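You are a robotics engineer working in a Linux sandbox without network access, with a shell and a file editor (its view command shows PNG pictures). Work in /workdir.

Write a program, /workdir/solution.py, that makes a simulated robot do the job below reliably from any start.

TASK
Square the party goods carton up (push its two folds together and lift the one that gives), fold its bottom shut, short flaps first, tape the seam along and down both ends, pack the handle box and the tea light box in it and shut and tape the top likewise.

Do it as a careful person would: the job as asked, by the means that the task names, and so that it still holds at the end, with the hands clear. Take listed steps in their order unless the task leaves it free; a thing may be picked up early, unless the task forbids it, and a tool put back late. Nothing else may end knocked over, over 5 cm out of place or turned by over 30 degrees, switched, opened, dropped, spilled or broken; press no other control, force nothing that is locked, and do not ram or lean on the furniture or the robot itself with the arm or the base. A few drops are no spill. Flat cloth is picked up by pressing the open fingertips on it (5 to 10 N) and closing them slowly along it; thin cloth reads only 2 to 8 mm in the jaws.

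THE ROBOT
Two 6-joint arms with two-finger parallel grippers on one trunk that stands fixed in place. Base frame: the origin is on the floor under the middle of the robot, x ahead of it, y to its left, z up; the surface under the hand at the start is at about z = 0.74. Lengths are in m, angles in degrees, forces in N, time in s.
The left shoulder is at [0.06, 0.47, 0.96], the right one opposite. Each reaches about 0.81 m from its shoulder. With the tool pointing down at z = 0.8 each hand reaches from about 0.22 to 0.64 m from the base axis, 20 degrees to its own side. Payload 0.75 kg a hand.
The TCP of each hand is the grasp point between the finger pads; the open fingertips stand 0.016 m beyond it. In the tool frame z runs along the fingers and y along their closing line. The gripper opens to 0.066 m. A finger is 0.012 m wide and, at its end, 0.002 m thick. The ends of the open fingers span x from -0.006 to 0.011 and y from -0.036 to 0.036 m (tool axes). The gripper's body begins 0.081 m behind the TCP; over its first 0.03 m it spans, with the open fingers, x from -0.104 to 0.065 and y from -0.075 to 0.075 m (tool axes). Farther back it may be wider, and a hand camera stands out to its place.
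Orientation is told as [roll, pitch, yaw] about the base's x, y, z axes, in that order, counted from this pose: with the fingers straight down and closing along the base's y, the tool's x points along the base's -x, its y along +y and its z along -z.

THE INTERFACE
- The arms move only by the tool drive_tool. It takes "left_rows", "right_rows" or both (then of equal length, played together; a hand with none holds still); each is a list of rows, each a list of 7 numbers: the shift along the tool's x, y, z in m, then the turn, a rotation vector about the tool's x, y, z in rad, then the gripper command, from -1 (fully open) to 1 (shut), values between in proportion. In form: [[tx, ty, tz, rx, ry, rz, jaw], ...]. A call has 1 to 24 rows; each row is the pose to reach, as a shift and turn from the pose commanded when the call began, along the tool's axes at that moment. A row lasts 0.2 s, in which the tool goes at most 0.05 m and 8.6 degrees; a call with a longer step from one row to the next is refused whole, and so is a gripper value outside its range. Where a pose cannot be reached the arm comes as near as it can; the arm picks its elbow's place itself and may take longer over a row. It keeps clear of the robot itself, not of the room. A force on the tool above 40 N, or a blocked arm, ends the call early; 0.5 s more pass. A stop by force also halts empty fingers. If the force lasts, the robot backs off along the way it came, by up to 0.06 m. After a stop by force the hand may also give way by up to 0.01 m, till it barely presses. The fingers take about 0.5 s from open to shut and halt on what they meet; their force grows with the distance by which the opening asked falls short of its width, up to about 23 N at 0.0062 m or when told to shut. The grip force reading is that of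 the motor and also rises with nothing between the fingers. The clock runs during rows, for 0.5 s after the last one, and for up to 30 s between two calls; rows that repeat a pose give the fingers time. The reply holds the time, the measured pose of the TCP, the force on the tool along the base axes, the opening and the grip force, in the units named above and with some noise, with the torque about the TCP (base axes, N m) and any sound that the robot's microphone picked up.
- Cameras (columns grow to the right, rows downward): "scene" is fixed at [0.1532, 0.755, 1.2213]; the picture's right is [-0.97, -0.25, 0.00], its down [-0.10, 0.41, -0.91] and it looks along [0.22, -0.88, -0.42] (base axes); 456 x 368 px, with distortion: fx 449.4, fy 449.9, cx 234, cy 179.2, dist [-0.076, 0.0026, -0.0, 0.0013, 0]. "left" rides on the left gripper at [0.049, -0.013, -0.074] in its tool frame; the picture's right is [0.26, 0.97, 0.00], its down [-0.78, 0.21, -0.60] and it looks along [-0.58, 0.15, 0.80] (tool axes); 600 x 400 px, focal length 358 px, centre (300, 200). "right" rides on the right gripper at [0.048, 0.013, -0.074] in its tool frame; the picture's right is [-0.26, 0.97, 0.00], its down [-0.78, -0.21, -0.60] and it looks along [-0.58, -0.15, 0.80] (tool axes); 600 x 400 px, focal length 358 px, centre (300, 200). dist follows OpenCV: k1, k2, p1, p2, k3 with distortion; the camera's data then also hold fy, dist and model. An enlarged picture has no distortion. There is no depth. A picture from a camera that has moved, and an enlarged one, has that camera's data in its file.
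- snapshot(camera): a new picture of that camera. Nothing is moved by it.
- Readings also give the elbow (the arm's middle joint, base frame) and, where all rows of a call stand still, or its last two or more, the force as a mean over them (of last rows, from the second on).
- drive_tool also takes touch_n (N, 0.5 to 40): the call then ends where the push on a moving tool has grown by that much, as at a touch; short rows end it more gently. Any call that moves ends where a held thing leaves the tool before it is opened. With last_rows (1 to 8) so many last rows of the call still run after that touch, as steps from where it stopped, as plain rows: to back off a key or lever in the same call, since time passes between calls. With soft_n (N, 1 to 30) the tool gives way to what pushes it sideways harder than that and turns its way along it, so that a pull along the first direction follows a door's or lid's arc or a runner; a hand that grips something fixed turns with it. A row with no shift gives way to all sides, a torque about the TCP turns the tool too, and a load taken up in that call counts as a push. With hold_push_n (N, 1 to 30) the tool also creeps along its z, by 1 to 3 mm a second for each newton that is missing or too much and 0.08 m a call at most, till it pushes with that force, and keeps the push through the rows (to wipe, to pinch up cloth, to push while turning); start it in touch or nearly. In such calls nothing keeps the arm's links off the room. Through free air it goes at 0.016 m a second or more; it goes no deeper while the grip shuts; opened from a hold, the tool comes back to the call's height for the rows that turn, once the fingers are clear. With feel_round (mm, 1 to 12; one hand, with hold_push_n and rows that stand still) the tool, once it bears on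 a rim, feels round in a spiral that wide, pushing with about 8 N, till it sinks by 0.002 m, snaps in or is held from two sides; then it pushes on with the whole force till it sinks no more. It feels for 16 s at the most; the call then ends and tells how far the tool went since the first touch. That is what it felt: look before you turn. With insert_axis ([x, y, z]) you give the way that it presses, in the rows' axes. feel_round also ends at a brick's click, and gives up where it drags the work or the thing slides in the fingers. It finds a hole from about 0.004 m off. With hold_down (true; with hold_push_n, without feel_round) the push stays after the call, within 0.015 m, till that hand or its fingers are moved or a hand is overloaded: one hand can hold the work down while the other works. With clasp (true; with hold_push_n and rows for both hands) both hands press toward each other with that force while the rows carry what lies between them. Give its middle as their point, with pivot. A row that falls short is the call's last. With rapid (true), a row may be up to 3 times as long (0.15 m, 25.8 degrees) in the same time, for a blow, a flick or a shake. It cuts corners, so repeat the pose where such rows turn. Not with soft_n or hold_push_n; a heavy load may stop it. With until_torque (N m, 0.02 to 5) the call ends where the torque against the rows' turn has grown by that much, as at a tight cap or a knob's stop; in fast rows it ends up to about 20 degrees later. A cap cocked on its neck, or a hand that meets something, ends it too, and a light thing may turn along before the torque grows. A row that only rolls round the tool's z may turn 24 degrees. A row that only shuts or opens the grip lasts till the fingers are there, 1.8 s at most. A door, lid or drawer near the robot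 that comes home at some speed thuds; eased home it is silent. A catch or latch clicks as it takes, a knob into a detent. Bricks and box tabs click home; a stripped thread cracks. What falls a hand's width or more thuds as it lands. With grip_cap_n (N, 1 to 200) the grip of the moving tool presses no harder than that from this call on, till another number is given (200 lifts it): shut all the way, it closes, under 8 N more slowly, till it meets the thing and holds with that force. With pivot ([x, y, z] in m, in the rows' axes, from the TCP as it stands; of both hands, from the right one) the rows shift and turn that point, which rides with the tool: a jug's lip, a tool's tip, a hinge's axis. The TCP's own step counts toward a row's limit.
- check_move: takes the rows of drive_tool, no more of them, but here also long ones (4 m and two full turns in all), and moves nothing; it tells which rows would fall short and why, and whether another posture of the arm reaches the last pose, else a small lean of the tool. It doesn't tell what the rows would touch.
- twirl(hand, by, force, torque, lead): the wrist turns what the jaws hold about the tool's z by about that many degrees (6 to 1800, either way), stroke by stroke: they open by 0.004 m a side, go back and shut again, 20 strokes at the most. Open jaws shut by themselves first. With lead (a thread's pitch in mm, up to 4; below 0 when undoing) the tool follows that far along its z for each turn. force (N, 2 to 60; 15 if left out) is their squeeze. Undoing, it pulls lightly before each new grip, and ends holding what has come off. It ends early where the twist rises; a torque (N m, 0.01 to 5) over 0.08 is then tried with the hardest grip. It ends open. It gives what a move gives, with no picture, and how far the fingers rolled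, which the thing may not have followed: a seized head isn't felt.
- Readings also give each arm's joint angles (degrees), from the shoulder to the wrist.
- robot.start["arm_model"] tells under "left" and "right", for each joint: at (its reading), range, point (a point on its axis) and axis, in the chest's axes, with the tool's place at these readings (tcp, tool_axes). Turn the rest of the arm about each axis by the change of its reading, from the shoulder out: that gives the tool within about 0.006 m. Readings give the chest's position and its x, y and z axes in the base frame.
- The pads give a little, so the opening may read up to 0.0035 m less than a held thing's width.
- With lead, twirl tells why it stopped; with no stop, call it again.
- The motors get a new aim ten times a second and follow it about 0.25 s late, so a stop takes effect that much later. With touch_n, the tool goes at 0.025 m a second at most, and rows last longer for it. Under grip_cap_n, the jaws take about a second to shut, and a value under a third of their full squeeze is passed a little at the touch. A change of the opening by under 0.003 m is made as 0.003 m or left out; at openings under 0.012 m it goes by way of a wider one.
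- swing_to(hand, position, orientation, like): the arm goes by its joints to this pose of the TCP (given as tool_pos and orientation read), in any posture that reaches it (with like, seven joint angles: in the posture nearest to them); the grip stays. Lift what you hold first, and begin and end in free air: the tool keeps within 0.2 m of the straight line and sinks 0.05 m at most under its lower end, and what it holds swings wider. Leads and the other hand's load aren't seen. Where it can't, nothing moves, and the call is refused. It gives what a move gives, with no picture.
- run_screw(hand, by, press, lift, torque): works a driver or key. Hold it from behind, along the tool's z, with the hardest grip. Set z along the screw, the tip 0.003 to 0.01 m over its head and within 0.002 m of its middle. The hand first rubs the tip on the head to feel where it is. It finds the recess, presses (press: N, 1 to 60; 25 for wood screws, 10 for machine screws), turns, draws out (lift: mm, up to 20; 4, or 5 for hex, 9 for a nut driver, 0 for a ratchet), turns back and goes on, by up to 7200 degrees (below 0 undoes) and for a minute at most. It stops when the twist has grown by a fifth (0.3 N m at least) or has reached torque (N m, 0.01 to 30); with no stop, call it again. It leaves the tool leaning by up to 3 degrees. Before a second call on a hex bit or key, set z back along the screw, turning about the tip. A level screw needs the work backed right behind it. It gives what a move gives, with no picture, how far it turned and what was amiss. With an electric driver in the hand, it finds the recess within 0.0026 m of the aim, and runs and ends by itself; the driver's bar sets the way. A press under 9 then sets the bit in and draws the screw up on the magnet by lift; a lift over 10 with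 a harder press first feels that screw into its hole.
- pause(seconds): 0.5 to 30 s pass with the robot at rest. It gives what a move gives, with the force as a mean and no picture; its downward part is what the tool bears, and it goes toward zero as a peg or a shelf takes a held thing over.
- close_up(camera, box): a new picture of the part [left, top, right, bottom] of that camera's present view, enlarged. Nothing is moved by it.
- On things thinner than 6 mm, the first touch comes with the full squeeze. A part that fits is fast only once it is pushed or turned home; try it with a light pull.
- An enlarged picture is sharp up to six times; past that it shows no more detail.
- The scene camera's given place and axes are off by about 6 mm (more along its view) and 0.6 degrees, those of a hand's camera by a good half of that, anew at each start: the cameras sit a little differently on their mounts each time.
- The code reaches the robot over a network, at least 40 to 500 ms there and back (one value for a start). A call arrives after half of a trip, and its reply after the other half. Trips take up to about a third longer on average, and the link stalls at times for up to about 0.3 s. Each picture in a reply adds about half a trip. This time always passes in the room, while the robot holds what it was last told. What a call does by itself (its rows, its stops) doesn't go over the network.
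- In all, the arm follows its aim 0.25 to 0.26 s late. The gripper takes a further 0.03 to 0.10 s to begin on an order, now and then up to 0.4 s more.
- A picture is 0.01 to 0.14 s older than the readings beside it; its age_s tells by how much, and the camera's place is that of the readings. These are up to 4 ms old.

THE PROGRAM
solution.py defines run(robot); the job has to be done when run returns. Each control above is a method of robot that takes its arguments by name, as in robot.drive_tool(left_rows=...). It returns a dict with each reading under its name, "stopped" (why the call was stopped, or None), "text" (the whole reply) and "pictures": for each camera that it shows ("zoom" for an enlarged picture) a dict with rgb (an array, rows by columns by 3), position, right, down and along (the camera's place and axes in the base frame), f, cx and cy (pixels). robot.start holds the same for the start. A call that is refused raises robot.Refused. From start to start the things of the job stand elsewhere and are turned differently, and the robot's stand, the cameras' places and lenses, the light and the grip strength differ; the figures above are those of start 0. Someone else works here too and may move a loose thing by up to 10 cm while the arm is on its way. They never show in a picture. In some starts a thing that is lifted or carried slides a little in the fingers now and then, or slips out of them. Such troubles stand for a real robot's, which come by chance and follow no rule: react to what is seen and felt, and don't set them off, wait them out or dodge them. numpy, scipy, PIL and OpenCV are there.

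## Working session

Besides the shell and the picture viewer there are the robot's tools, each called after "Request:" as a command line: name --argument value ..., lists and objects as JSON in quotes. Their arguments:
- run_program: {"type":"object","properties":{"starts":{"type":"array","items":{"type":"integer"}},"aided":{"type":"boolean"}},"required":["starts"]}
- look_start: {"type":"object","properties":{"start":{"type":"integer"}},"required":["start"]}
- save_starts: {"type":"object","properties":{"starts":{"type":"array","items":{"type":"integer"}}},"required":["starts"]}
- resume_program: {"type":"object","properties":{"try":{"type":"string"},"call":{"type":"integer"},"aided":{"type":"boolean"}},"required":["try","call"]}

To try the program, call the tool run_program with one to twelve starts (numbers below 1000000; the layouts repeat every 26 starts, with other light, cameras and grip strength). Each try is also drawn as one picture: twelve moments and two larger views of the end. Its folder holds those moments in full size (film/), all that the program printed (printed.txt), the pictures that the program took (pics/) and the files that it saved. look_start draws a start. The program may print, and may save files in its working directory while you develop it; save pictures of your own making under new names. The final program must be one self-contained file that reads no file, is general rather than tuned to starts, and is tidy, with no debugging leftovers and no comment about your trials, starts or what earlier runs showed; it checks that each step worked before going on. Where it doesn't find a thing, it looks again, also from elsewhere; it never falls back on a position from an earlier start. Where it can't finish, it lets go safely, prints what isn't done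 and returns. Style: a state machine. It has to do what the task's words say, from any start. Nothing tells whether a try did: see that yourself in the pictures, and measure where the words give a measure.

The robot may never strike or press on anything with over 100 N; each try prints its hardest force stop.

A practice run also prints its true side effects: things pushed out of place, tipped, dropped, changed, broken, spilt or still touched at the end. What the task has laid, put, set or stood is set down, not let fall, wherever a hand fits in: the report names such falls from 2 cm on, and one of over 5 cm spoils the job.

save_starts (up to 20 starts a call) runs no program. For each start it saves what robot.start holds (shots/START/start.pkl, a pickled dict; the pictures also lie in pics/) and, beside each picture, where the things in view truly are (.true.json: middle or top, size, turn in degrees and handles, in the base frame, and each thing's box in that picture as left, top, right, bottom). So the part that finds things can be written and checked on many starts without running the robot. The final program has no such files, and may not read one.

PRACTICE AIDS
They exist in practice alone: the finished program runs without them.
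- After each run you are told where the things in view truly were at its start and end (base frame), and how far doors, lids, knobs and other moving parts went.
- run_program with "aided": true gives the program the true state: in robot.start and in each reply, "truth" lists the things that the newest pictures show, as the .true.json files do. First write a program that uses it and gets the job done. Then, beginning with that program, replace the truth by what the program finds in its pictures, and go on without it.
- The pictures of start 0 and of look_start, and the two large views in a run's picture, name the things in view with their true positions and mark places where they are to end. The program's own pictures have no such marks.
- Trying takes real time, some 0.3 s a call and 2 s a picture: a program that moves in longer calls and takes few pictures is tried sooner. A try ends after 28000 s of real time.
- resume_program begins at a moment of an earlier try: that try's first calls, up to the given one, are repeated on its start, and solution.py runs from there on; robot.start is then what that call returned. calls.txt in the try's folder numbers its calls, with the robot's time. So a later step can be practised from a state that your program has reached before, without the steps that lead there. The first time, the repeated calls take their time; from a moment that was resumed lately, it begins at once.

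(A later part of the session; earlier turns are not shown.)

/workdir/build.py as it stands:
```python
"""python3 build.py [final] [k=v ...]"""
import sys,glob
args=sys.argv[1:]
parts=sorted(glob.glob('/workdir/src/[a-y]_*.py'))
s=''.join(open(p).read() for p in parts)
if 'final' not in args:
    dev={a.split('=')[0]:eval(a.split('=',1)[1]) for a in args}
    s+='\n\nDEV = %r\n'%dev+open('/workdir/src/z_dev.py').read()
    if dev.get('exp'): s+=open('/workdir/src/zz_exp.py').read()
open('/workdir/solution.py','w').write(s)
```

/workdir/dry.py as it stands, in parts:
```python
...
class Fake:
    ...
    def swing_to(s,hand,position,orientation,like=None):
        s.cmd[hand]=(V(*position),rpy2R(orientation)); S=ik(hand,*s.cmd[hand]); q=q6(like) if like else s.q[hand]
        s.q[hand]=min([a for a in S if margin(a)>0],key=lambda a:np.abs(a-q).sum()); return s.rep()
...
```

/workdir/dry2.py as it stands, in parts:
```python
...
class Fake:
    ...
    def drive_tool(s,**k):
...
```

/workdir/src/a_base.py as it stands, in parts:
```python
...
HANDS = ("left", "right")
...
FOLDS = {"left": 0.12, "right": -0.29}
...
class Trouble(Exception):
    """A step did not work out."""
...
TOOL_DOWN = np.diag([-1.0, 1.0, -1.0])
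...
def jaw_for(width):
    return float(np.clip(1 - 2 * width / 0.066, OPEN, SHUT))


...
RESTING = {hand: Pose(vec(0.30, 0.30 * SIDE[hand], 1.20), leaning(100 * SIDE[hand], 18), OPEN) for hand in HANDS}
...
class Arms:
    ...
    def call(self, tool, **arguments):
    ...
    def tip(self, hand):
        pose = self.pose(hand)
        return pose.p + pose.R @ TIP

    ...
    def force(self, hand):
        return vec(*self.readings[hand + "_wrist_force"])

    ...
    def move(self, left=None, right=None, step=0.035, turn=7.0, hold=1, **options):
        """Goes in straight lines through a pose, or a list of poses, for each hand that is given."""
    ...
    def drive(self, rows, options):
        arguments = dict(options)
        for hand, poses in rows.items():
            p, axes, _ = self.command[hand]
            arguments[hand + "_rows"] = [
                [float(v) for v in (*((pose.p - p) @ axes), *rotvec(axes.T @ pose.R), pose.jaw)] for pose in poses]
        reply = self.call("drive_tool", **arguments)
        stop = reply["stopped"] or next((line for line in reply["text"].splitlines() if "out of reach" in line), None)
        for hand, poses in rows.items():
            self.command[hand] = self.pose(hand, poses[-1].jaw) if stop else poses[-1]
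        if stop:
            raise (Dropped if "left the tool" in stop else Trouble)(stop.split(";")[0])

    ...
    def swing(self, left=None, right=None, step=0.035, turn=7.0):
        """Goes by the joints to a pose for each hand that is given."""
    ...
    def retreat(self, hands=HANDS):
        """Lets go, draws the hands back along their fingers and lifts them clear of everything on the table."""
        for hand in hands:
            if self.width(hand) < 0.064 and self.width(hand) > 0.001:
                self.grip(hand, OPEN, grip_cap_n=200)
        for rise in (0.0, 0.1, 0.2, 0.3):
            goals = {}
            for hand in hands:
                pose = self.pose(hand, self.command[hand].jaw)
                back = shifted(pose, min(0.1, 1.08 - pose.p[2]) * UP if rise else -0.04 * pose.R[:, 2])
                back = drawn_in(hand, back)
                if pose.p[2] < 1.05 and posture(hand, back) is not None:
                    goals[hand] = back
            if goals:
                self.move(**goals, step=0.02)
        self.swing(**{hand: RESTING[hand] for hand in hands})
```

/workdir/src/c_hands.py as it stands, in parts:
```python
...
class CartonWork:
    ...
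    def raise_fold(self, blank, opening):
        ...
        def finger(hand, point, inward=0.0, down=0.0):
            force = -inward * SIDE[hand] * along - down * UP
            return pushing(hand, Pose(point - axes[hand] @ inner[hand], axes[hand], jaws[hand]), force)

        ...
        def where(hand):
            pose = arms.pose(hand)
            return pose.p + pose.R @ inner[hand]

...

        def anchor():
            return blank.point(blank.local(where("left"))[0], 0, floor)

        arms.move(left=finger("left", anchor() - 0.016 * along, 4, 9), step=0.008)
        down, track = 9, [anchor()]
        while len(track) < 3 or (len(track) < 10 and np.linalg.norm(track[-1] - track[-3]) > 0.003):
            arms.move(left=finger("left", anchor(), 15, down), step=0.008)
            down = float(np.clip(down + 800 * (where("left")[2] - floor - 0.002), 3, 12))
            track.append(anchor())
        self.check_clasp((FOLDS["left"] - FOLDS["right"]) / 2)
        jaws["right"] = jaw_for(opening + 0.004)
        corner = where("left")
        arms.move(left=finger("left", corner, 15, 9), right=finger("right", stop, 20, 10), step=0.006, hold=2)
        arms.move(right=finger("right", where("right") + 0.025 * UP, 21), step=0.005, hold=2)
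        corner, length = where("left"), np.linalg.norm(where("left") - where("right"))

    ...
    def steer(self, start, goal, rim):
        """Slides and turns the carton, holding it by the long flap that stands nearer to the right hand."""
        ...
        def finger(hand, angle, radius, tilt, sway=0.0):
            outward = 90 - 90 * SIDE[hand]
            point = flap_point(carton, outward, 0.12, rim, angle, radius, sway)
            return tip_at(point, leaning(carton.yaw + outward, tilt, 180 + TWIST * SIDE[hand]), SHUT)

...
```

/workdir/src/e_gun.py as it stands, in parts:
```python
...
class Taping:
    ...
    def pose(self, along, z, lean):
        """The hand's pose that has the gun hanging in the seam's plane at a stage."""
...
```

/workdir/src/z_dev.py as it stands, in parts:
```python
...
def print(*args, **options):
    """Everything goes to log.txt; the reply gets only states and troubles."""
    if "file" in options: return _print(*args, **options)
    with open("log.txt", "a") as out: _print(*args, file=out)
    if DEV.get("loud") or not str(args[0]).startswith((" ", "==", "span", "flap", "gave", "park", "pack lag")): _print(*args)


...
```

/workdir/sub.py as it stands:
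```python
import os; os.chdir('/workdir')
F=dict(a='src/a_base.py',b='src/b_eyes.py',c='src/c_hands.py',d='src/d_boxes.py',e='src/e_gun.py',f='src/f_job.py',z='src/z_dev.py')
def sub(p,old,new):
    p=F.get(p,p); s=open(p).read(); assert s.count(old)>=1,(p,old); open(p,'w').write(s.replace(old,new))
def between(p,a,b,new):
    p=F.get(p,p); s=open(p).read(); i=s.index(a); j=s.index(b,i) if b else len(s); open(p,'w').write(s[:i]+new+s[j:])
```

```bash
cd /workdir && sed -n 1005,1013p runs/128_start47/solution.py; head -30 runs/128_start47/trace.txt; echo; grep -n "raise_fold" runs/126_start47/trace.txt | head -34; echo;  grep "raise_fold" runs/126_start33/trace.txt | head -16
```

```text
        floor, stop = where("left")[2], where("right")
        arms.move(right=finger("right", stop, 0, 12))

        def anchor():
            return blank.point(blank.local(where("left"))[0], 0, floor)

        arms.move(left=finger("left", anchor() - 0.016 * along, 4, 9), step=0.008)
        down, track = 9, [anchor()]
        while len(track) < 3 or (len(track) < 10 and np.linalg.norm(track[-1] - track[-3]) > 0.003):
[82] raise_fold:998 l (374 64 865) d(1 4 -5) F(2 -2 4) w0 r (421 -390 877) d(1 3 2) F(2 -0 3) w20   
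[83] raise_fold:999 l (373 64 756) d(-0 5 -4) F(-0 -0 3) w0 r (424 -389 768) d(3 4 3) F(1 -1 2) w20   
[84] raise_fold:1003 l (373 63 750) d(5 -1 18) F(1 -1 0) w0 r (419 -389 745) d(3 4 3) F(2 -0 -2) w20 stopped in row 6 (left hand): the force on the tool passed its limit at 41 N (the readings are from after the stop); the commanded pose is now the measured one  
[85] retreat:351 r (417 -371 756) d(-3 18 11) F(-9 6 23) w63   
[86] retreat:361 l (369 83 775) d(-2 1 -9) F(6 -5 -5) w0 r (414 -391 785) d(-5 1 -5) F(0 0 -5) w66   
[87] retreat:361 l (366 88 861) d(-3 5 -14) F(-0 1 -6) w0 r (411 -390 879) d(-4 1 -6) F(-1 1 -4) w66   
[88] retreat:361 l (363 92 947) d(-3 3 -14) F(1 -1 -5) w0 r (409 -391 972) d(-2 -0 -6) F(0 -1 -5) w66   
[89] retreat:361 l (363 93 1034) d(-0 2 -13) F(-0 -1 -4) w0 r (408 -391 1060) d(-1 -1 -7) F(-0 1 -4) w66   
[90] retreat:362 l (301 296 1182) d(1 -2 -1) F(5 -3 5) w66 r (301 -298 1179) d(0 0 -5) F(-0 0 -4) w66   
[91] see:1773 l (284 173 1113) d(-2 2 2) F(1 -0 4) w66 r (285 -425 1112) d(-1 0 1) F(4 -0 5) w66   
[95] raise_fold:998 l (368 66 872) d(-1 1 2) F(-2 2 2) w0 r (417 -385 879) d(1 0 5) F(2 0 4) w16   
[96] raise_fold:999 l (368 64 763) d(-1 -1 3) F(-1 -1 3) w0 r (419 -386 769) d(3 0 5) F(2 0 4) w16   
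[97] raise_fold:1003 l (366 66 747) d(2 -4 15) F(-9 12 26) w0 r (415 -386 746) d(3 -0 5) F(1 0 3) w16   
[98] raise_fold:1003 r (415 -386 743) d(3 -0 5) F(0 0 4) w16   
[99] raise_fold:1003 r (415 -386 743) d(3 -0 8) F(-3 -2 13) w16   
[100] raise_fold:1006 r (415 -386 743) d(6 0 7) F(-0 -1 9) w16   
[101] raise_fold:1011 l (367 62 748) d(6 12 11) F(4 -4 0) w0 stopped in row 4 (left hand): the force on the tool passed its limit at 40 N (the readings are from after the stop); the commanded pose is now the measured one  
[102] retreat:351 r (412 -367 755) d(3 20 19) F(-10 7 27) w63   
[103] retreat:361 l (365 82 775) d(-1 1 -8) F(5 -5 -5) w0 r (415 -386 789) d(0 1 -1) F(-0 1 -5) w66   
[104] retreat:361 l (361 87 862) d(-4 4 -12) F(0 -0 -6) w0 r (414 -386 889) d(-1 -0 -0) F(-1 1 -5) w66   
[105] retreat:361 l (359 89 950) d(-2 3 -12) F(-1 -2 -4) w0 r (413 -386 989) d(-1 0 -0) F(1 0 -6) w66   
[106] retreat:361 l (358 92 1038) d(-0 2 -12) F(0 0 -5) w0 r (414 -387 1066) d(1 -1 -1) F(2 -0 -3) w66   
[107] retreat:362 l (303 299 1184) d(3 1 -0) F(5 -2 5) w66 r (299 -298 1184) d(-1 -0 0) F(0 2 -2) w66   
[108] see:1773 l (280 179 1115) d(-1 3 5) F(0 0 3) w66 r (279 -421 1115) d(-2 -1 4) F(5 -0 4) w66   
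[112] raise_fold:998 l (369 66 874) d(1 1 4) F(1 -0 3) w0 r (421 -389 886) d(4 -0 11) F(1 0 4) w24   
[113] raise_fold:999 l (370 64 765) d(1 -1 5) F(-0 -0 3) w0 r (424 -389 777) d(8 -0 11) F(1 0 3) w24   
[114] raise_fold:1003 l (367 66 747) d(3 -3 15) F(-5 8 22) w0 r (421 -390 753) d(8 -1 11) F(1 -1 4) w24   
[115] raise_fold:1003 r (420 -390 750) d(8 -0 10) F(1 0 3) w24   
[116] raise_fold:1003 r (420 -390 747) d(7 -1 10) F(-2 -0 3) w24   
[117] raise_fold:1003 r (420 -390 745) d(7 -1 11) F(-1 -2 8) w24   

57:[81] raise_fold:988 l (373 63 865) d(0 4 -5) F(0 -0 3) w0 r (421 -390 877) d(0 3 2) F(1 -0 2) w20   
58:[82] raise_fold:989 l (373 64 757) d(0 4 -3) F(1 -0 4) w0 r (423 -389 767) d(3 4 3) F(1 -0 4) w20   
59:[83] raise_fold:993 l (373 65 746) d(4 1 15) F(-12 17 34) w0 r (419 -389 745) d(2 4 3) F(0 -0 3) w20   
60:[84] raise_fold:993 r (419 -389 745) d(2 4 6) F(-2 -1 6) w20   
61:[85] raise_fold:993 l (373 63 747) d(5 -1 22) F(-4 5 8) w0 r (419 -389 744) d(2 4 8) F(-3 -3 10) w20   
62:[86] raise_fold:993 l (374 63 747) d(5 -1 25) F(-4 7 13) w0   
63:[87] raise_fold:995 r (419 -389 744) d(6 0 7) F(3 -2 8) w20   
64:[88] raise_fold:1002 l (358 50 754) d(3 4 6) F(5 -4 -6) w0   
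65:[89] raise_fold:1002 l (358 40 760) d(4 3 17) F(-5 6 3) w0   
66:[90] raise_fold:1002 l (359 29 761) d(5 3 18) F(-5 6 3) w0   
67:[91] raise_fold:1002 l (360 19 761) d(5 3 18) F(-5 7 3) w0   
68:[92] raise_fold:1002 l (359 10 760) d(4 3 17) F(-6 7 2) w0   
69:[93] raise_fold:1002 l (361 -0 760) d(5 3 18) F(-6 7 3) w0   
70:[94] raise_fold:1002 l (360 -10 759) d(4 3 17) F(-6 7 2) w0   
71:[95] raise_fold:1002 l (361 -19 759) d(5 3 17) F(-6 8 3) w0   
72:[96] raise_fold:1002 l (363 -28 759) d(6 3 18) F(-6 8 2) w0   
80:[107] raise_fold:988 l (370 65 890) d(1 0 20) F(-1 0 2) w0 r (419 -385 880) d(3 1 6) F(1 -1 4) w16   
81:[108] raise_fold:989 l (373 62 782) d(4 -3 22) F(2 -1 3) w0 r (421 -382 771) d(5 3 7) F(-1 0 2) w16   
82:[109] raise_fold:993 l (370 68 753) d(6 -1 21) F(0 0 2) w0 r (416 -383 747) d(4 3 6) F(-1 0 3) w16   
83:[110] raise_fold:993 l (369 69 749) d(6 -1 20) F(-0 1 4) w0 r (415 -382 744) d(3 4 6) F(-1 -0 3) w16   
84:[111] raise_fold:993 l (369 69 747) d(5 -1 21) F(-2 2 6) w0 r (415 -382 743) d(3 4 8) F(-4 -3 10) w16   
85:[112] raise_fold:993 l (369 68 747) d(6 -1 24) F(-4 6 13) w0   
86:[113] raise_fold:995 r (415 -383 743) d(6 0 7) F(2 -2 10) w16   
87:[114] raise_fold:1002 l (354 55 754) d(3 3 7) F(3 -3 -6) w0   
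88:[115] raise_fold:1002 l (355 45 761) d(5 3 18) F(-5 5 2) w0   
89:[116] raise_fold:1002 l (355 35 760) d(5 3 17) F(-6 6 2) w0   
90:[117] raise_fold:1002 l (355 26 761) d(4 3 18) F(-5 6 3) w0   
91:[118] raise_fold:1002 l (356 16 760) d(4 3 17) F(-5 7 2) w0   
92:[119] raise_fold:1002 l (357 7 760) d(5 3 18) F(-4 7 2) w0   
93:[120] raise_fold:1002 l (358 -3 759) d(5 3 17) F(-5 8 2) w0   
94:[121] raise_fold:1002 l (358 -12 759) d(5 3 18) F(-6 7 2) w0   
95:[122] raise_fold:1002 l (358 -20 759) d(5 4 17) F(-5 7 2) w0   
103:[133] raise_fold:988 l (370 65 891) d(2 0 21) F(2 -2 4) w0 r (419 -387 882) d(2 2 6) F(2 -0 2) w24   
104:[134] raise_fold:989 l (372 63 782) d(4 -2 22) F(1 -0 3) w0 r (421 -386 772) d(5 2 7) F(0 -1 3) w24   

[57] raise_fold:988 l (381 111 876) d(-0 -1 6) F(0 -1 4) w0 r (381 -342 878) d(1 1 3) F(1 -1 3) w20   
[58] raise_fold:989 l (384 109 767) d(2 -3 7) F(2 -1 3) w0 r (383 -337 768) d(3 6 4) F(-0 -1 3) w20   
[59] raise_fold:993 l (380 113 739) d(3 -3 6) F(2 -0 3) w0 r (378 -337 746) d(1 6 3) F(1 -0 3) w20   
[60] raise_fold:993 l (380 113 738) d(3 -3 8) F(-2 3 10) w0 r (378 -337 744) d(1 6 4) F(-0 0 4) w20   
[61] raise_fold:993 r (377 -338 742) d(1 6 5) F(-6 -1 13) w19   
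[62] raise_fold:995 r (378 -337 742) d(6 1 6) F(2 -5 12) w19   
[63] raise_fold:1002 l (360 93 738) d(-2 0 1) F(-3 2 2) w0   
[64] raise_fold:1002 l (367 83 740) d(6 9 1) F(-8 12 8) w0   
[65] raise_fold:1002 l (373 80 740) d(13 17 2) F(-11 22 14) w0   
[66] raise_fold:1002 l (375 78 740) d(15 18 2) F(-12 24 17) w0   
[67] raise_fold:1002 l (376 78 740) d(16 19 3) F(-12 24 16) w0   
[68] raise_fold:1008 l (376 79 740) d(23 18 3) F(1 15 13) w0 r (378 -340 742) d(14 -27 3) F(0 -18 8) w19   
[69] raise_fold:1009 r (379 -339 765) d(10 -25 -4) F(4 -15 -4) w23   
[70] raise_fold:1017 l (376 80 738) d(17 13 2) F(-0 9 6) w0 r (376 -304 842) d(7 -13 -3) F(2 -7 -3) w24   
[71] raise_fold:1022 l (374 79 738) d(13 9 3) F(0 7 5) w0 r (376 -280 868) d(5 -9 -3) F(2 -5 -4) w24   
[72] raise_fold:1024 l (375 76 738) d(8 2 3) F(1 2 2) w0   
```

View /workdir/runs/128_start47/film.png

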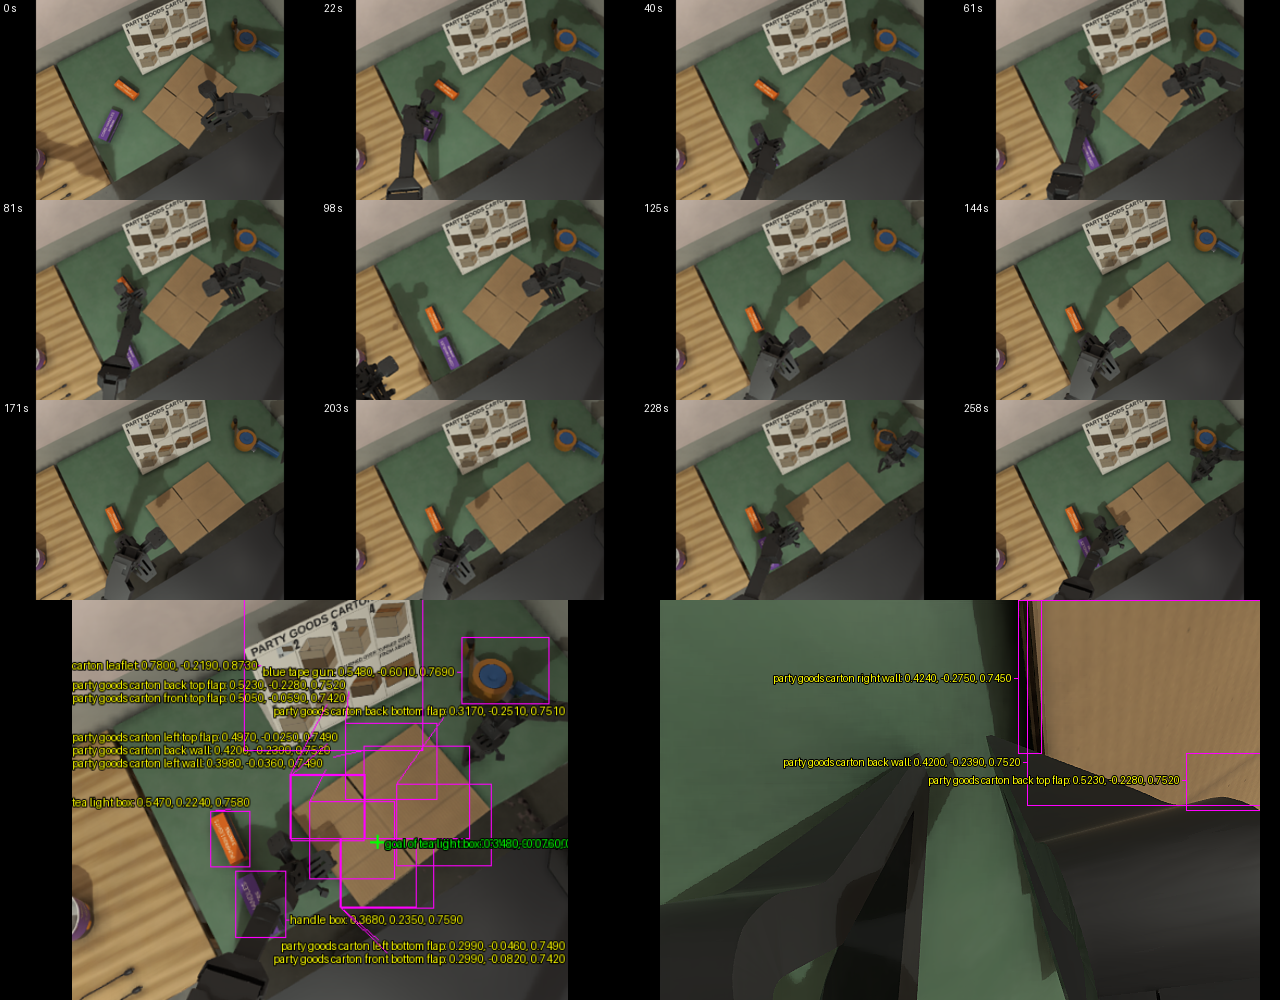

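```bash
cd /workdir && sed -n 82,88p runs/126_start47/calls.txt | cut -c1-600; ls runs/126_start47 | grep -v pkl; grep -n "touch_n\|hold_down" src/*.py
```

```text
82 150.5 s drive_tool
83 152.6 s drive_tool
84 154.4 s drive_tool
85 155.7 s drive_tool
86 157.0 s drive_tool
87 158.4 s drive_tool
88 160.7 s drive_tool
calls.txt
film
film.png
log.txt
pics
printed.txt
solution.py
trace.txt
```

```bash
cd /workdir && cat > solution.py <<'E'
def run(robot):
    print(robot.start["text"])
    for k in range(2):
        r = robot.drive_tool(right_rows=[[0,0,0,0,0,0,0.39]]*2); print('--right'); print(r["text"])
    r = robot.drive_tool(left_rows=[[0,0,0,0,0,0,1]]*2); print('--left'); print(r["text"])
E
```

```text
(no output)
```

Request:
resume_program --try "126_start47" --call 83

```text
start 47: the program ran to its end; ended at 157 s after 3 calls; force stops 0; side effects: none; picture: runs/129_start47/film.png
truly, at the start (base frame, m): handle box middle [0.527, 0.256, 0.759], turned -52.0 degrees; party goods carton inside top [0.37, -0.091, 0.828], turned -70.0 degrees; tea light box middle [0.654, 0.102, 0.758], turned 23.0 degrees; cord end middle [0.341, 0.573, 0.746], turned 0.0 degrees; cord end middle [0.387, 0.573, 0.746], turned 180.0 degrees; small bucket middle [0.56, 0.644, 0.794], turned -102.0 degrees; party goods carton left bottom flap middle [0.315, -0.074, 0.749], turned to 0.0 degrees (shut 90.0, open 0.0); party goods carton front bottom flap middle [0.324, -0.108, 0.742], turned to 0.0 degrees (shut 90.0, open 0.0); small bucket middle [0.575, 0.812, 0.794], turned -76.0 degrees; party goods carton left wall middle [0.409, -0.039, 0.749], turned to 2.0 degrees (shut 90.0, open 0.0); party goods carton back bottom flap middle [0.383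, -0.267, 0.752], turned to 0.0 degrees (shut 90.0, open 0.0); party goods carton back wall middle [0.48, -0.231, 0.752], turned to 178.0 degrees (shut 90.0, open 0.0); small bucket middle [0.565, 0.98, 0.794], turned -86.0 degrees; party goods carton left top flap middle [0.502, -0.004, 0.749], turned to 0.0 degrees (shut 90.0, open 0.0); party goods carton front top flap middle [0.518, -0.035, 0.742], turned to 0.0 degrees (shut 90.0, open 0.0)
truly, at the end (base frame, m): party goods carton middle [0.402, -0.071, 0.742], turned -84.0 degrees; handle box middle [0.368, 0.235, 0.759], turned -3.0 degrees; party goods carton inside top [0.348, -0.076, 0.828], turned -84.0 degrees; tea light box middle [0.547, 0.224, 0.758], turned -3.0 degrees; party goods carton left wall middle [0.398, -0.036, 0.749], turned to 2.0 degrees (shut 90.0, open 0.0); party goods carton right wall middle [0.424, -0.275, 0.745], turned to 2.0 degrees (shut 90.0, open 0.0); party goods carton left bottom flap middle [0.299, -0.046, 0.749], turned to -0.1 degrees (shut 90.0, open 0.0); party goods carton back wall middle [0.42, -0.239, 0.752], turned to 178.0 degrees (shut 90.0, open 0.0); party goods carton left top flap middle [0.497, -0.025, 0.749], turned to 0.0 degrees (shut 90.0, open 0.0); party goods carton front bottom flap middle [0.299, -0.082, 0.742], turned to 0.2 degrees (shut 90.0, open 0.0); party goods carton back bottom flap middle [0.317, -0.251, 0.751], turned to 0.4 degrees (shut 90.0, open 0.0); party goods carton front top flap middle [0.505, -0.059, 0.742], turned to 0.0 degrees (shut 90.0, open 0.0); party goods carton back top flap middle [0.523, -0.228, 0.752], turned to 0.0 degrees (shut 90.0, open 0.0); blue tape gun middle [0.548, -0.601, 0.769], turned 24.0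 degrees; carton leaflet middle [0.78, -0.219, 0.873], turned -91.0 degrees
truly, parts that move: party goods carton left bottom flap turns from 90 (shut) to 0 (open) degrees: 0 at the start, -0.1 to 0 on the way, -0.1 at the end; party goods carton front bottom flap turns from 90 (shut) to 0 (open) degrees: 0 at the start, 0 to 0.2 on the way, 0.2 at the end; party goods carton left wall turns from 90 (shut) to 0 (open) degrees: 2 at the start, 2 to 2 on the way, 2 at the end; party goods carton back bottom flap turns from 90 (shut) to 0 (open) degrees: 0 at the start, 0 to 0.4 on the way, 0.4 at the end; party goods carton back wall turns from 90 (shut) to 0 (open) degrees: 178 at the start, 178 to 178 on the way, 178 at the end; party goods carton left top flap turns from 90 (shut) to 0 (open) degrees: 0 at the start, 0 to 0 on the way, 0 at the end; party goods carton front top flap turns from 90 (shut) to 0 (open) degrees: 0 at the start, 0 to 0 on the way, 0 at the end; party goods carton right wall turns from 90 (shut) to 0 (open) degrees: 2 at the start, 2 to 2 on the way, 2 at the end
pos: [0.3763, 0.0715, 0.7631]
left_orientation: [-28.5, -0.3, 5.6]
left_wrist_force: [-0.5, -0.1, 0.7]
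left_mean force: [-0.22, -0.06, 0.36]
left_ft_torque: [-0.06, -0.14, 0.12]
left_width: 0.0
left_gripper_force: 0.0
left_joint angles: [44.8, 37.6, 0.0, 100.3, 43.8, 25.8, 13.0]
left_elbow: [0.223, 0.308, 1.1609]
right_tool_pos: [0.4227, -0.3963, 0.7583]
right_orientation: [29.9, 0.5, 6.2]
right_wrist_force: [1.9, -0.7, 0.9]
right_mean force: [1.23, -0.52, 1.14]
right_ft_torque: [0.1, 0.16, 0.12]
right_width: 0.02
right_gripper_force: 0.0
right_joint angles: [-3.8, 32.2, 0.0, 114.3, 41.3, 47.8, -42.1]
right_elbow: [0.27, -0.484, 1.182]
right joints allow a turn about the tool's z of: [210.0, -130.0]
chest position: [-0.0001, 0.0002, 0.96]
chest axes: [[1.0, 0.0, 0.0], [0.0, 1.0, 0.0], [0.0, 0.0, 1.0]]
--right
time_s: 155.7
left_tool_pos: [0.3762, 0.0716, 0.7629]
left_orientation: [-28.5, -0.3, 5.6]
left_wrist_force: [0.0, -0.1, -0.2]
left_mean force: [-0.44, -0.06, 0.14]
left_ft_torque: [-0.05, -0.14, 0.14]
left_width: 0.0
left_gripper_force: 0.1
left_joint angles: [44.8, 37.6, 0.0, 100.3, 43.8, 25.8, 13.0]
left_elbow: [0.223, 0.308, 1.1609]
right_tool_pos: [0.4227, -0.3963, 0.7583]
right_orientation: [29.8, 0.5, 6.2]
right_wrist_force: [1.7, -0.8, 0.9]
right_mean force: [1.04, -0.54, 1.15]
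right_ft_torque: [0.07, 0.15, 0.11]
right_width: 0.02
right_gripper_force: 0.0
right_joint angles: [-3.8, 32.2, 0.0, 114.3, 41.3, 47.8, -42.1]
right_elbow: [0.27, -0.484, 1.182]
right joints allow a turn about the tool's z of: [210.0, -130.0]
chest position: [-0.0001, 0.0002, 0.96]
chest axes: [[1.0, 0.0, 0.0], [0.0, 1.0, 0.0], [0.0, 0.0, 1.0]]
--left
time_s: 157.0
left_tool_pos: [0.376, 0.0717, 0.7628]
left_orientation: [-28.5, -0.3, 5.6]
left_wrist_force: [0.2, 0.0, 0.1]
left_mean force: [-0.25, -0.12, 0.37]
left_ft_torque: [-0.07, -0.18, 0.15]
left_width: 0.0
left_gripper_force: 0.0
left_joint angles: [44.8, 37.6, 0.0, 100.3, 43.8, 25.8, 13.0]
left_elbow: [0.223, 0.308, 1.1609]
right_tool_pos: [0.4227, -0.3963, 0.7583]
right_orientation: [29.8, 0.5, 6.2]
right_wrist_force: [1.6, -0.6, 0.6]
right_mean force: [1.22, -0.31, 1.05]
right_ft_torque: [0.03, 0.12, 0.11]
right_width: 0.02
right_gripper_force: 0.1
right_joint angles: [-3.8, 32.2, 0.0, 114.3, 41.3, 47.8, -42.1]
right_elbow: [0.27, -0.484, 1.182]
left joints allow a turn about the tool's z of: [190.0, -160.0]
chest position: [-0.0001, 0.0002, 0.96]
chest axes: [[1.0, 0.0, 0.0], [0.0, 1.0, 0.0], [0.0, 0.0, 1.0]]
```

```bash
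cd /workdir && head -12 runs/129_start47/printed.txt; grep -v "^left_\|^right_\|^chest" runs/129_start47/printed.txt; cat runs/129_start47/calls.txt | tail -6
```

```text
time_s: 152.6
left_tool_pos: [0.3747, 0.0729, 0.7607]
left_orientation: [-28.3, -0.1, 5.5]
left_wrist_force: [-10.5, 15.5, 33.8]
left_ft_torque: [0.09, 0.52, -0.38]
left_width: 0.0
left_gripper_force: 21.6
left_joint angles: [44.8, 37.8, 0.0, 100.6, 44.0, 25.8, 12.7]
left_elbow: [0.2241, 0.3072, 1.161]
right_tool_pos: [0.4228, -0.3961, 0.7584]
right_orientation: [29.9, 0.5, 6.3]
right_wrist_force: [1.0, 0.3, 3.0]
time_s: 152.6
left joints allow a turn about the tool's z of: [180.0, -160.0]
right joints allow a turn about the tool's z of: [210.0, -130.0]
--right
time_s: 154.4
right joints allow a turn about the tool's z of: [210.0, -130.0]
--right
time_s: 155.7
right joints allow a turn about the tool's z of: [210.0, -130.0]
--left
time_s: 157.0
left joints allow a turn about the tool's z of: [190.0, -160.0]
81 148.5 s drive_tool
82 150.5 s drive_tool
83 152.6 s drive_tool
84 154.4 s drive_tool
85 155.7 s drive_tool
86 157.0 s drive_tool
```

```bash
cd /workdir && sed -n 986,1006p runs/126_start47/solution.py; cat > solution.py <<'E'
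import numpy as np
def run(robot):
    def p(r): print(r["left_tool_pos"], r["left_orientation"], r["left_joint angles"], r["stopped"], r["time_s"])
    r = robot.start; p(r)
    for k in range(2):
        r = robot.swing_to(hand="left", position=[0.30,0.30,1.20], orientation=[-17.8,-3,10], like=r["left_joint angles"]); p(r)
        print([l for l in r["text"].splitlines() if not l.startswith(("left_","right_","chest"))])
        r = robot.drive_tool(left_rows=[[0,0,0,0,0,0,-1]]*2); p(r)
        r = robot.drive_tool(left_rows=[[0,0,0.015,0,0,0,-1]]*2); p(r)
E
```

```text
            return pose.p + pose.R @ inner[hand]

        arms.swing(**{hand: beside(hand, 0.13) for hand in HANDS})
        arms.both(lambda hand: beside(hand, 0.02))
        for rise in np.arange(0.002, -0.012, -0.003):
            hovering = [hand for hand in HANDS if rise > 0 or arms.force(hand)[2] < 9]
            if hovering:
                arms.move(**{hand: beside(hand, rise, 8) for hand in hovering}, step=0.006)
        floor, stop = where("left")[2], where("right")
        arms.move(right=finger("right", stop, 0, 12))

        def anchor():
            return blank.point(blank.local(where("left"))[0], 0, floor)

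        down, track = 6.5, [anchor()]
        while len(track) < 3 or (len(track) < 10 and np.linalg.norm(track[-1] - track[-3]) > 0.003):
            arms.move(left=finger("left", anchor(), 15, down), step=0.008)
            down = float(np.clip(down + 800 * (where("left")[2] - floor - 0.002), 3, 10))
            track.append(anchor())
        self.check_clasp((FOLDS["left"] - FOLDS["right"]) / 2)
        jaws["right"] = jaw_for(opening + 0.004)
```

Request:
resume_program --try "126_start47" --call 102

```text
start 47: the program ran to its end; ended at 196 s after 6 calls; force stops 0; side effects: none; picture: runs/130_start47/film.png
truly, at the start (base frame, m): handle box middle [0.527, 0.256, 0.759], turned -52.0 degrees; party goods carton inside top [0.37, -0.091, 0.828], turned -70.0 degrees; tea light box middle [0.654, 0.102, 0.758], turned 23.0 degrees; cord end middle [0.341, 0.573, 0.746], turned 0.0 degrees; cord end middle [0.387, 0.573, 0.746], turned 180.0 degrees; small bucket middle [0.56, 0.644, 0.794], turned -102.0 degrees; party goods carton left bottom flap middle [0.315, -0.074, 0.749], turned to 0.0 degrees (shut 90.0, open 0.0); party goods carton front bottom flap middle [0.324, -0.108, 0.742], turned to 0.0 degrees (shut 90.0, open 0.0); small bucket middle [0.575, 0.812, 0.794], turned -76.0 degrees; party goods carton left wall middle [0.409, -0.039, 0.749], turned to 2.0 degrees (shut 90.0, open 0.0); party goods carton back bottom flap middle [0.383, -0.267, 0.752], turned to 0.0 degrees (shut 90.0, open 0.0); party goods carton back wall middle [0.48, -0.231, 0.752], turned to 178.0 degrees (shut 90.0, open 0.0); small bucket middle [0.565, 0.98, 0.794], turned -86.0 degrees; party goods carton left top flap middle [0.502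, -0.004, 0.749], turned to 0.0 degrees (shut 90.0, open 0.0); party goods carton front top flap middle [0.518, -0.035, 0.742], turned to 0.0 degrees (shut 90.0, open 0.0)
truly, at the end (base frame, m): party goods carton middle [0.402, -0.071, 0.742], turned -84.0 degrees; handle box middle [0.368, 0.235, 0.759], turned -3.0 degrees; party goods carton inside top [0.348, -0.077, 0.828], turned -84.0 degrees; tea light box middle [0.547, 0.224, 0.758], turned -3.0 degrees
truly, parts that move: party goods carton left bottom flap turns from 90 (shut) to 0 (open) degrees: 0 at the start, -0.1 to 0 on the way, -0.1 at the end; party goods carton front bottom flap turns from 90 (shut) to 0 (open) degrees: 0 at the start, 0 to 0.2 on the way, 0.2 at the end; party goods carton left wall turns from 90 (shut) to 0 (open) degrees: 2 at the start, 2 to 2 on the way, 2 at the end; party goods carton back bottom flap turns from 90 (shut) to 0 (open) degrees: 0 at the start, 0 to 0.4 on the way, 0.4 at the end; party goods carton back wall turns from 90 (shut) to 0 (open) degrees: 178 at the start, 178 to 178 on the way, 178 at the end; party goods carton left top flap turns from 90 (shut) to 0 (open) degrees: 0 at the start, 0 to 0 on the way, 0 at the end; party goods carton front top flap turns from 90 (shut) to 0 (open) degrees: 0 at the start, 0 to 0 on the way, 0 at the end; party goods carton right wall turns from 90 (shut) to 0 (open) degrees: 2 at the start, 2 to 2 on the way, 2 at the end
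[0.299, 0.3051, 1.2126] [0.9, -19.0, -80.4] [24.3, -15.1, 0.0, 78.1, 15.6, 104.8, -50.4] None 187.3
[0.3034, 0.2991, 1.1954] [-17.1, -2.1, 9.9] [26.7, -15.2, 0.0, 81.4, 12.8, 101.5, 40.1] None 189.6
['time_s: 189.6']
[0.3033, 0.2991, 1.1949] [-17.1, -2.1, 9.9] [26.7, -15.2, 0.0, 81.5, 12.8, 101.4, 40.1] None 190.9
[0.3043, 0.2946, 1.1801] [-17.1, -2.0, 9.9] [27.5, -15.7, 0.0, 85.0, 12.5, 98.4, 40.2] None 192.2
[0.3008, 0.2986, 1.193] [-17.0, -2.2, 9.7] [27.2, -15.7, 0.0, 82.3, 12.5, 101.0, 40.2] None 193.3
['time_s: 193.3']
[0.3008, 0.2986, 1.1935] [-17.0, -2.2, 9.7] [27.2, -15.7, 0.0, 82.3, 12.5, 101.1, 40.2] None 194.6
[0.3043, 0.2942, 1.1804] [-17.1, -2.1, 9.8] [27.6, -15.7, 0.0, 85.0, 12.5, 98.4, 40.3] None 195.9
```

```bash
cd /workdir && python3 - <<'E'
from sub import *
sub('a','''        reply = self.call("drive_tool", **arguments)
''','''        loads = {hand: np.linalg.norm(self.force(hand)) for hand in HANDS if hand not in rows}
        reply = self.call("drive_tool", **arguments)
        for hand, load in loads.items():
            # The robot eases off a resting hand that is overloaded, and does not say so.
            if load > 30 and np.linalg.norm(self.force(hand)) < 6:
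                self.command[hand] = self.pose(hand, self.command[hand].jaw)
''')
sub('a','''        self.swing(**{hand: RESTING[hand] for hand in hands})''','''        self.swing(**{hand: RESTING[hand] for hand in hands})
        for hand in hands:
            self.name_pose(hand)

    def name_pose(self, hand):
        """Gives the robot the commanded pose outright, since a stop by force shifts the one that rows count from."""
        p, axes, _ = self.command[hand]
        orientation = Rotation.from_matrix(axes @ TOOL_DOWN).as_euler("xyz", degrees=True)
        self.call("swing_to", hand=hand, position=p.tolist(), orientation=orientation.tolist(),
                  like=list(self.readings[hand + "_joint angles"]))''')
sub('c','''        for rise in np.arange(0.002, -0.012, -0.003):''','''        for rise in np.arange(0.008, -0.012, -0.003):''')
sub('c','''        arms.move(left=finger("left", anchor() - 0.016 * along, 4, 9), step=0.008)
        down, track = 9, [anchor()]''','''        down, track = 6.5, [anchor()]''')
sub('c','''floor - 0.002), 3, 12))''','''floor - 0.002), 3, 10))''')
E
python3 build.py "resume=('126_start47',80)" "until='break_short_flaps'" troubles=3 loud=1
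```

```text
(no output)
```

Request:
resume_program --try "126_start47" --call 80

```text
start 47: the program ran to its end; ended at 284 s after 68 calls; force stops 1, the hardest at 40 N; side effects: none; picture: runs/131_start47/film.png
truly, at the start (base frame, m): handle box middle [0.527, 0.256, 0.759], turned -52.0 degrees; party goods carton inside top [0.37, -0.091, 0.828], turned -70.0 degrees; tea light box middle [0.654, 0.102, 0.758], turned 23.0 degrees; cord end middle [0.341, 0.573, 0.746], turned 0.0 degrees; cord end middle [0.387, 0.573, 0.746], turned 180.0 degrees; small bucket middle [0.56, 0.644, 0.794], turned -102.0 degrees; party goods carton left bottom flap middle [0.315, -0.074, 0.749], turned to 0.0 degrees (shut 90.0, open 0.0); party goods carton front bottom flap middle [0.324, -0.108, 0.742], turned to 0.0 degrees (shut 90.0, open 0.0); small bucket middle [0.575, 0.812, 0.794], turned -76.0 degrees; party goods carton left wall middle [0.409, -0.039, 0.749], turned to 2.0 degrees (shut 90.0, open 0.0); party goods carton back bottom flap middle [0.383, -0.267, 0.752], turned to 0.0 degrees (shut 90.0, open 0.0); party goods carton back wall middle [0.48, -0.231, 0.752], turned to 178.0 degrees (shut 90.0, open 0.0); small bucket middle [0.565, 0.98, 0.794], turned -86.0 degrees; party goods carton left top flap middle [0.502, -0.004, 0.749], turned to 0.0 degrees (shut 90.0, open 0.0); party goods carton front top flap middle [0.518, -0.035, 0.742], turned to 0.0 degrees (shut 90.0, open 0.0)
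truly, at the end (base frame, m): party goods carton middle [0.292, -0.041, 0.886], turned -83.0 degrees; handle box middle [0.368, 0.235, 0.759], turned -3.0 degrees; party goods carton inside top [0.378, -0.029, 0.941], turned -83.0 degrees; tea light box middle [0.547, 0.224, 0.758], turned -3.0 degrees; party goods carton left bottom flap middle [0.363, 0.066, 0.986], turned to 7.2 degrees (shut 90.0, open 0.0); party goods carton right bottom flap middle [0.394, -0.171, 0.986], turned to -0.1 degrees (shut 90.0, open 0.0); party goods carton left wall middle [0.363, 0.071, 0.886], turned to 76.0 degrees (shut 90.0, open 0.0); party goods carton front bottom flap middle [0.292, -0.041, 0.99], turned to -0.7 degrees (shut 90.0, open 0.0); party goods carton right wall middle [0.394, -0.171, 0.886], turned to 76.0 degrees (shut 90.0, open 0.0); party goods carton back bottom flap middle [0.465, -0.059, 0.99], turned to 0.4 degrees (shut 90.0, open 0.0); party goods carton left top flap middle [0.363, 0.071, 0.787], turned to -0.2 degrees (shut 90.0, open 0.0); party goods carton right top flap middle [0.394, -0.171, 0.787], turned to -0.0 degrees (shut 90.0, open 0.0); party goods carton back wall middle [0.465, -0.059, 0.886], turned to 104.0 degrees (shut 90.0, open 0.0)
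truly, parts that move: party goods carton left bottom flap turns from 90 (shut) to 0 (open) degrees: 0 at the start, -0.1 to 20.7 on the way, 7.2 at the end; party goods carton front bottom flap turns from 90 (shut) to 0 (open) degrees: 0 at the start, -0.7 to 0.2 on the way, -0.7 at the end; party goods carton left wall turns from 90 (shut) to 0 (open) degrees: 2 at the start, 2 to 133 on the way, 76 at the end; party goods carton back bottom flap turns from 90 (shut) to 0 (open) degrees: 0 at the start, 0 to 0.4 on the way, 0.4 at the end; party goods carton back wall turns from 90 (shut) to 0 (open) degrees: 178 at the start, 47 to 178 on the way, 104 at the end; party goods carton left top flap turns from 90 (shut) to 0 (open) degrees: 0 at the start, -0.2 to 0 on the way, -0.2 at the end; party goods carton front top flap turns from 90 (shut) to 0 (open) degrees: 0 at the start, 0 to 2 on the way, 1.9 at the end; party goods carton right wall turns from 90 (shut) to 0 (open) degrees: 2 at the start, 2 to 133 on the way, 76 at the end
== [81] bottom square_up t=146
span 0.0444
   !! ('stopped in row 3 (right hand): the force on the tool passed its limit at 40 N (the readings are from after the stop)',) [('square_up', 1871), ('raise_fold', 1034), ('drive', 315)]
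square_up: stopped in row 3 (right hand): the force on the tool passed its limit at 40 N (the readings are from after the stop)
== [92] bottom recover t=165
   left [0.3748 0.0717 0.7612] [45.0, 37.6, 0.0, 100.9, 44.8, 24.9, 12.1] [-1.5, 1.3, 2.1] 0.0
   right [ 0.4152 -0.37    0.7592] [0.2, 31.8, 0.0, 115.2, 42.4, 47.1, -41.7] [1.2, 1.8, 1.1] 0.0237
== [100] bottom place_blank t=182
   [104] lying (383 -72 96.1) open -1  sup 0.94
== [104] bottom square_up t=184
span 0.005
gave 0.022159923823204475
== [130] bottom stand_up t=241
   [134] lying (382 -102 94.1) open 78  sup 0.90
span 0.0114
span 0.0016
== [144] bottom check_standing t=277
   [148] stands True sup 0.90 0.20
== [148] bottom break_short_flaps t=282
END bottom break_short_flaps ['fold the bottom shut', 'tape the bottom', 'pack the handle box', 'pack the tea light box', 'fold the top shut', 'tape the top', 'put the tape gun back']
```

```bash
cd /workdir && grep raise_fold runs/131_start47/trace.txt | head -34 | cut -c1-170
```

```text
[82] raise_fold:1012 l (373 63 865) d(0 4 -5) F(1 -1 4) w0 r (422 -390 877) d(1 2 2) F(2 -0 3) w20   
[83] raise_fold:1013 l (373 64 756) d(0 5 -4) F(1 -1 3) w0 r (424 -389 768) d(3 4 3) F(1 -1 2) w20   
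[84] raise_fold:1017 l (372 66 747) d(4 2 9) F(-9 13 26) w0 r (419 -388 751) d(2 5 3) F(2 -0 3) w20   
[85] raise_fold:1017 r (418 -388 748) d(2 5 3) F(1 -0 4) w20   
[86] raise_fold:1017 r (418 -388 744) d(1 5 2) F(-2 -0 4) w20   
[87] raise_fold:1017 r (418 -388 744) d(1 5 5) F(-3 -1 11) w20   
[88] raise_fold:1020 r (418 -388 744) d(6 0 7) F(2 -5 17) w19   
[89] raise_fold:1027 l (373 65 747) d(18 16 -1) F(0 11 18) w0   
[90] raise_fold:1027 l (373 64 747) d(17 17 -2) F(-1 10 14) w0   
[91] raise_fold:1033 l (373 63 747) d(19 15 2) F(-2 11 16) w0 r (416 -377 746) d(14 -21 8) F(1 -13 17) w24   
[92] raise_fold:1034 r (411 -363 745) d(6 -19 -25) F(1 2 1) w24 stopped in row 3 (right hand): the force on the tool passed its limit at 40 N (the readings are from after
[105] raise_fold:1012 l (366 66 867) d(-3 1 -3) F(1 -1 2) w0 r (415 -386 873) d(-1 -0 -1) F(0 0 3) w16   
[106] raise_fold:1013 l (366 66 756) d(-2 1 -4) F(1 -1 4) w0 r (416 -386 762) d(-1 -0 -2) F(1 -0 2) w16   
[107] raise_fold:1017 l (364 67 746) d(0 -2 9) F(-7 9 22) w0 r (412 -386 746) d(-1 0 -1) F(2 -1 3) w16   
[108] raise_fold:1017 r (411 -386 743) d(-1 0 -1) F(2 -0 4) w16   
[109] raise_fold:1017 r (411 -386 743) d(-1 -0 2) F(-2 -1 12) w16   
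[110] raise_fold:1020 r (411 -387 742) d(6 -0 6) F(6 -1 18) w15   
[111] raise_fold:1027 l (364 65 747) d(13 15 -0) F(-2 12 15) w0   
[112] raise_fold:1027 l (364 64 747) d(12 15 -2) F(-2 11 11) w0   
[113] raise_fold:1027 l (363 60 747) d(11 14 -3) F(-4 11 10) w0   
[114] raise_fold:1027 l (362 54 747) d(9 12 -5) F(-2 10 8) w0   
[115] raise_fold:1027 l (359 47 747) d(6 11 -5) F(-2 7 6) w0   
[116] raise_fold:1027 l (359 41 747) d(5 11 -5) F(-6 10 7) w0   
[117] raise_fold:1027 l (359 34 748) d(5 11 -5) F(-5 8 5) w0   
[118] raise_fold:1027 l (359 28 748) d(5 11 -4) F(-5 11 7) w0   
[119] raise_fold:1027 l (361 25 748) d(6 15 -5) F(-8 15 11) w0   
[120] raise_fold:1033 l (361 25 748) d(20 14 3) F(1 11 17) w0 r (412 -387 743) d(15 -31 6) F(0 -16 21) w16   
[121] raise_fold:1034 r (409 -387 758) d(7 -34 -10) F(9 -16 -6) w19   
[122] raise_fold:1042 l (361 25 748) d(15 10 4) F(-1 10 17) w0 r (395 -353 844) d(1 -17 -9) F(2 -7 -1) w20   
[123] raise_fold:1047 l (361 25 748) d(13 7 5) F(1 9 17) w0 r (392 -329 868) d(-1 -12 -10) F(1 -4 -4) w20   
[124] raise_fold:1049 l (367 31 746) d(14 9 4) F(-2 13 18) w0   
[125] raise_fold:1050 r (380 -184 904) d(3 -14 -8) F(-6 -10 0) w20   
[126] raise_fold:1051 l (367 31 746) d(8 6 0) F(-1 7 8) w0 r (380 -185 902) d(-0 -9 -7) F(-6 -6 0) w20   
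[127] raise_fold:1054 l (343 165 983) d(-3 1 -15) F(-0 -1 -5) w0   
```

```bash
cd /workdir && grep -h -A1 "square_up t=" runs/1[12]*/log.txt | grep span | tr '\n' ' '; python3 - <<'E'
from sub import *
between('c','        down, track = 6.5, [anchor()]','        jaws["right"] = jaw_for(opening + 0.004)','''        half, down, track = (FOLDS["left"] - FOLDS["right"]) / 2, 6.5, [anchor()]
        while len(track) < 12:
            arms.move(left=finger("left", anchor(), 15, down), step=0.008)
            down = float(np.clip(down + 800 * (where("left")[2] - floor - 0.002), 3, 10))
            track.append(anchor())
            if len(track) > 2 and np.linalg.norm(track[-1] - track[-3]) < 0.003 and self.spare(half) < 0.028:
                break
        self.check_clasp(half)
''')
between('c','    def check_clasp(self, half):','    def steer(','''    def spare(self, half):
        """By how much the hands' tips are farther apart than twice half."""
        return np.linalg.norm(self.arms.tip("left") - self.arms.tip("right")) - 2 * half

    def check_clasp(self, half):
        print("span", round(self.spare(half), 4))
        if not -0.028 < self.spare(half) < 0.045:
            raise Trouble("the carton is not between the hands")

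''')
E
python3 build.py troubles=5
```

```text
span 0.007 span 0.01 span 0.0057 span 0.0095 span 0.0101 span 0.0042 span 0.0097 span 0.0066 span 0.0103 span 0.0147 span 0.008 span 0.01 span 0.0095 span 0.0064 span 0.0149 span 0.0101 span 0.0105 span 0.0055 span 0.0098 span 0.0103 span 0.0095 span 0.0075 span 0.0094 span 0.0101 span -0.0445 span -0.043 span -0.0433 span -0.0429 span -0.0429 span 0.0096 
```

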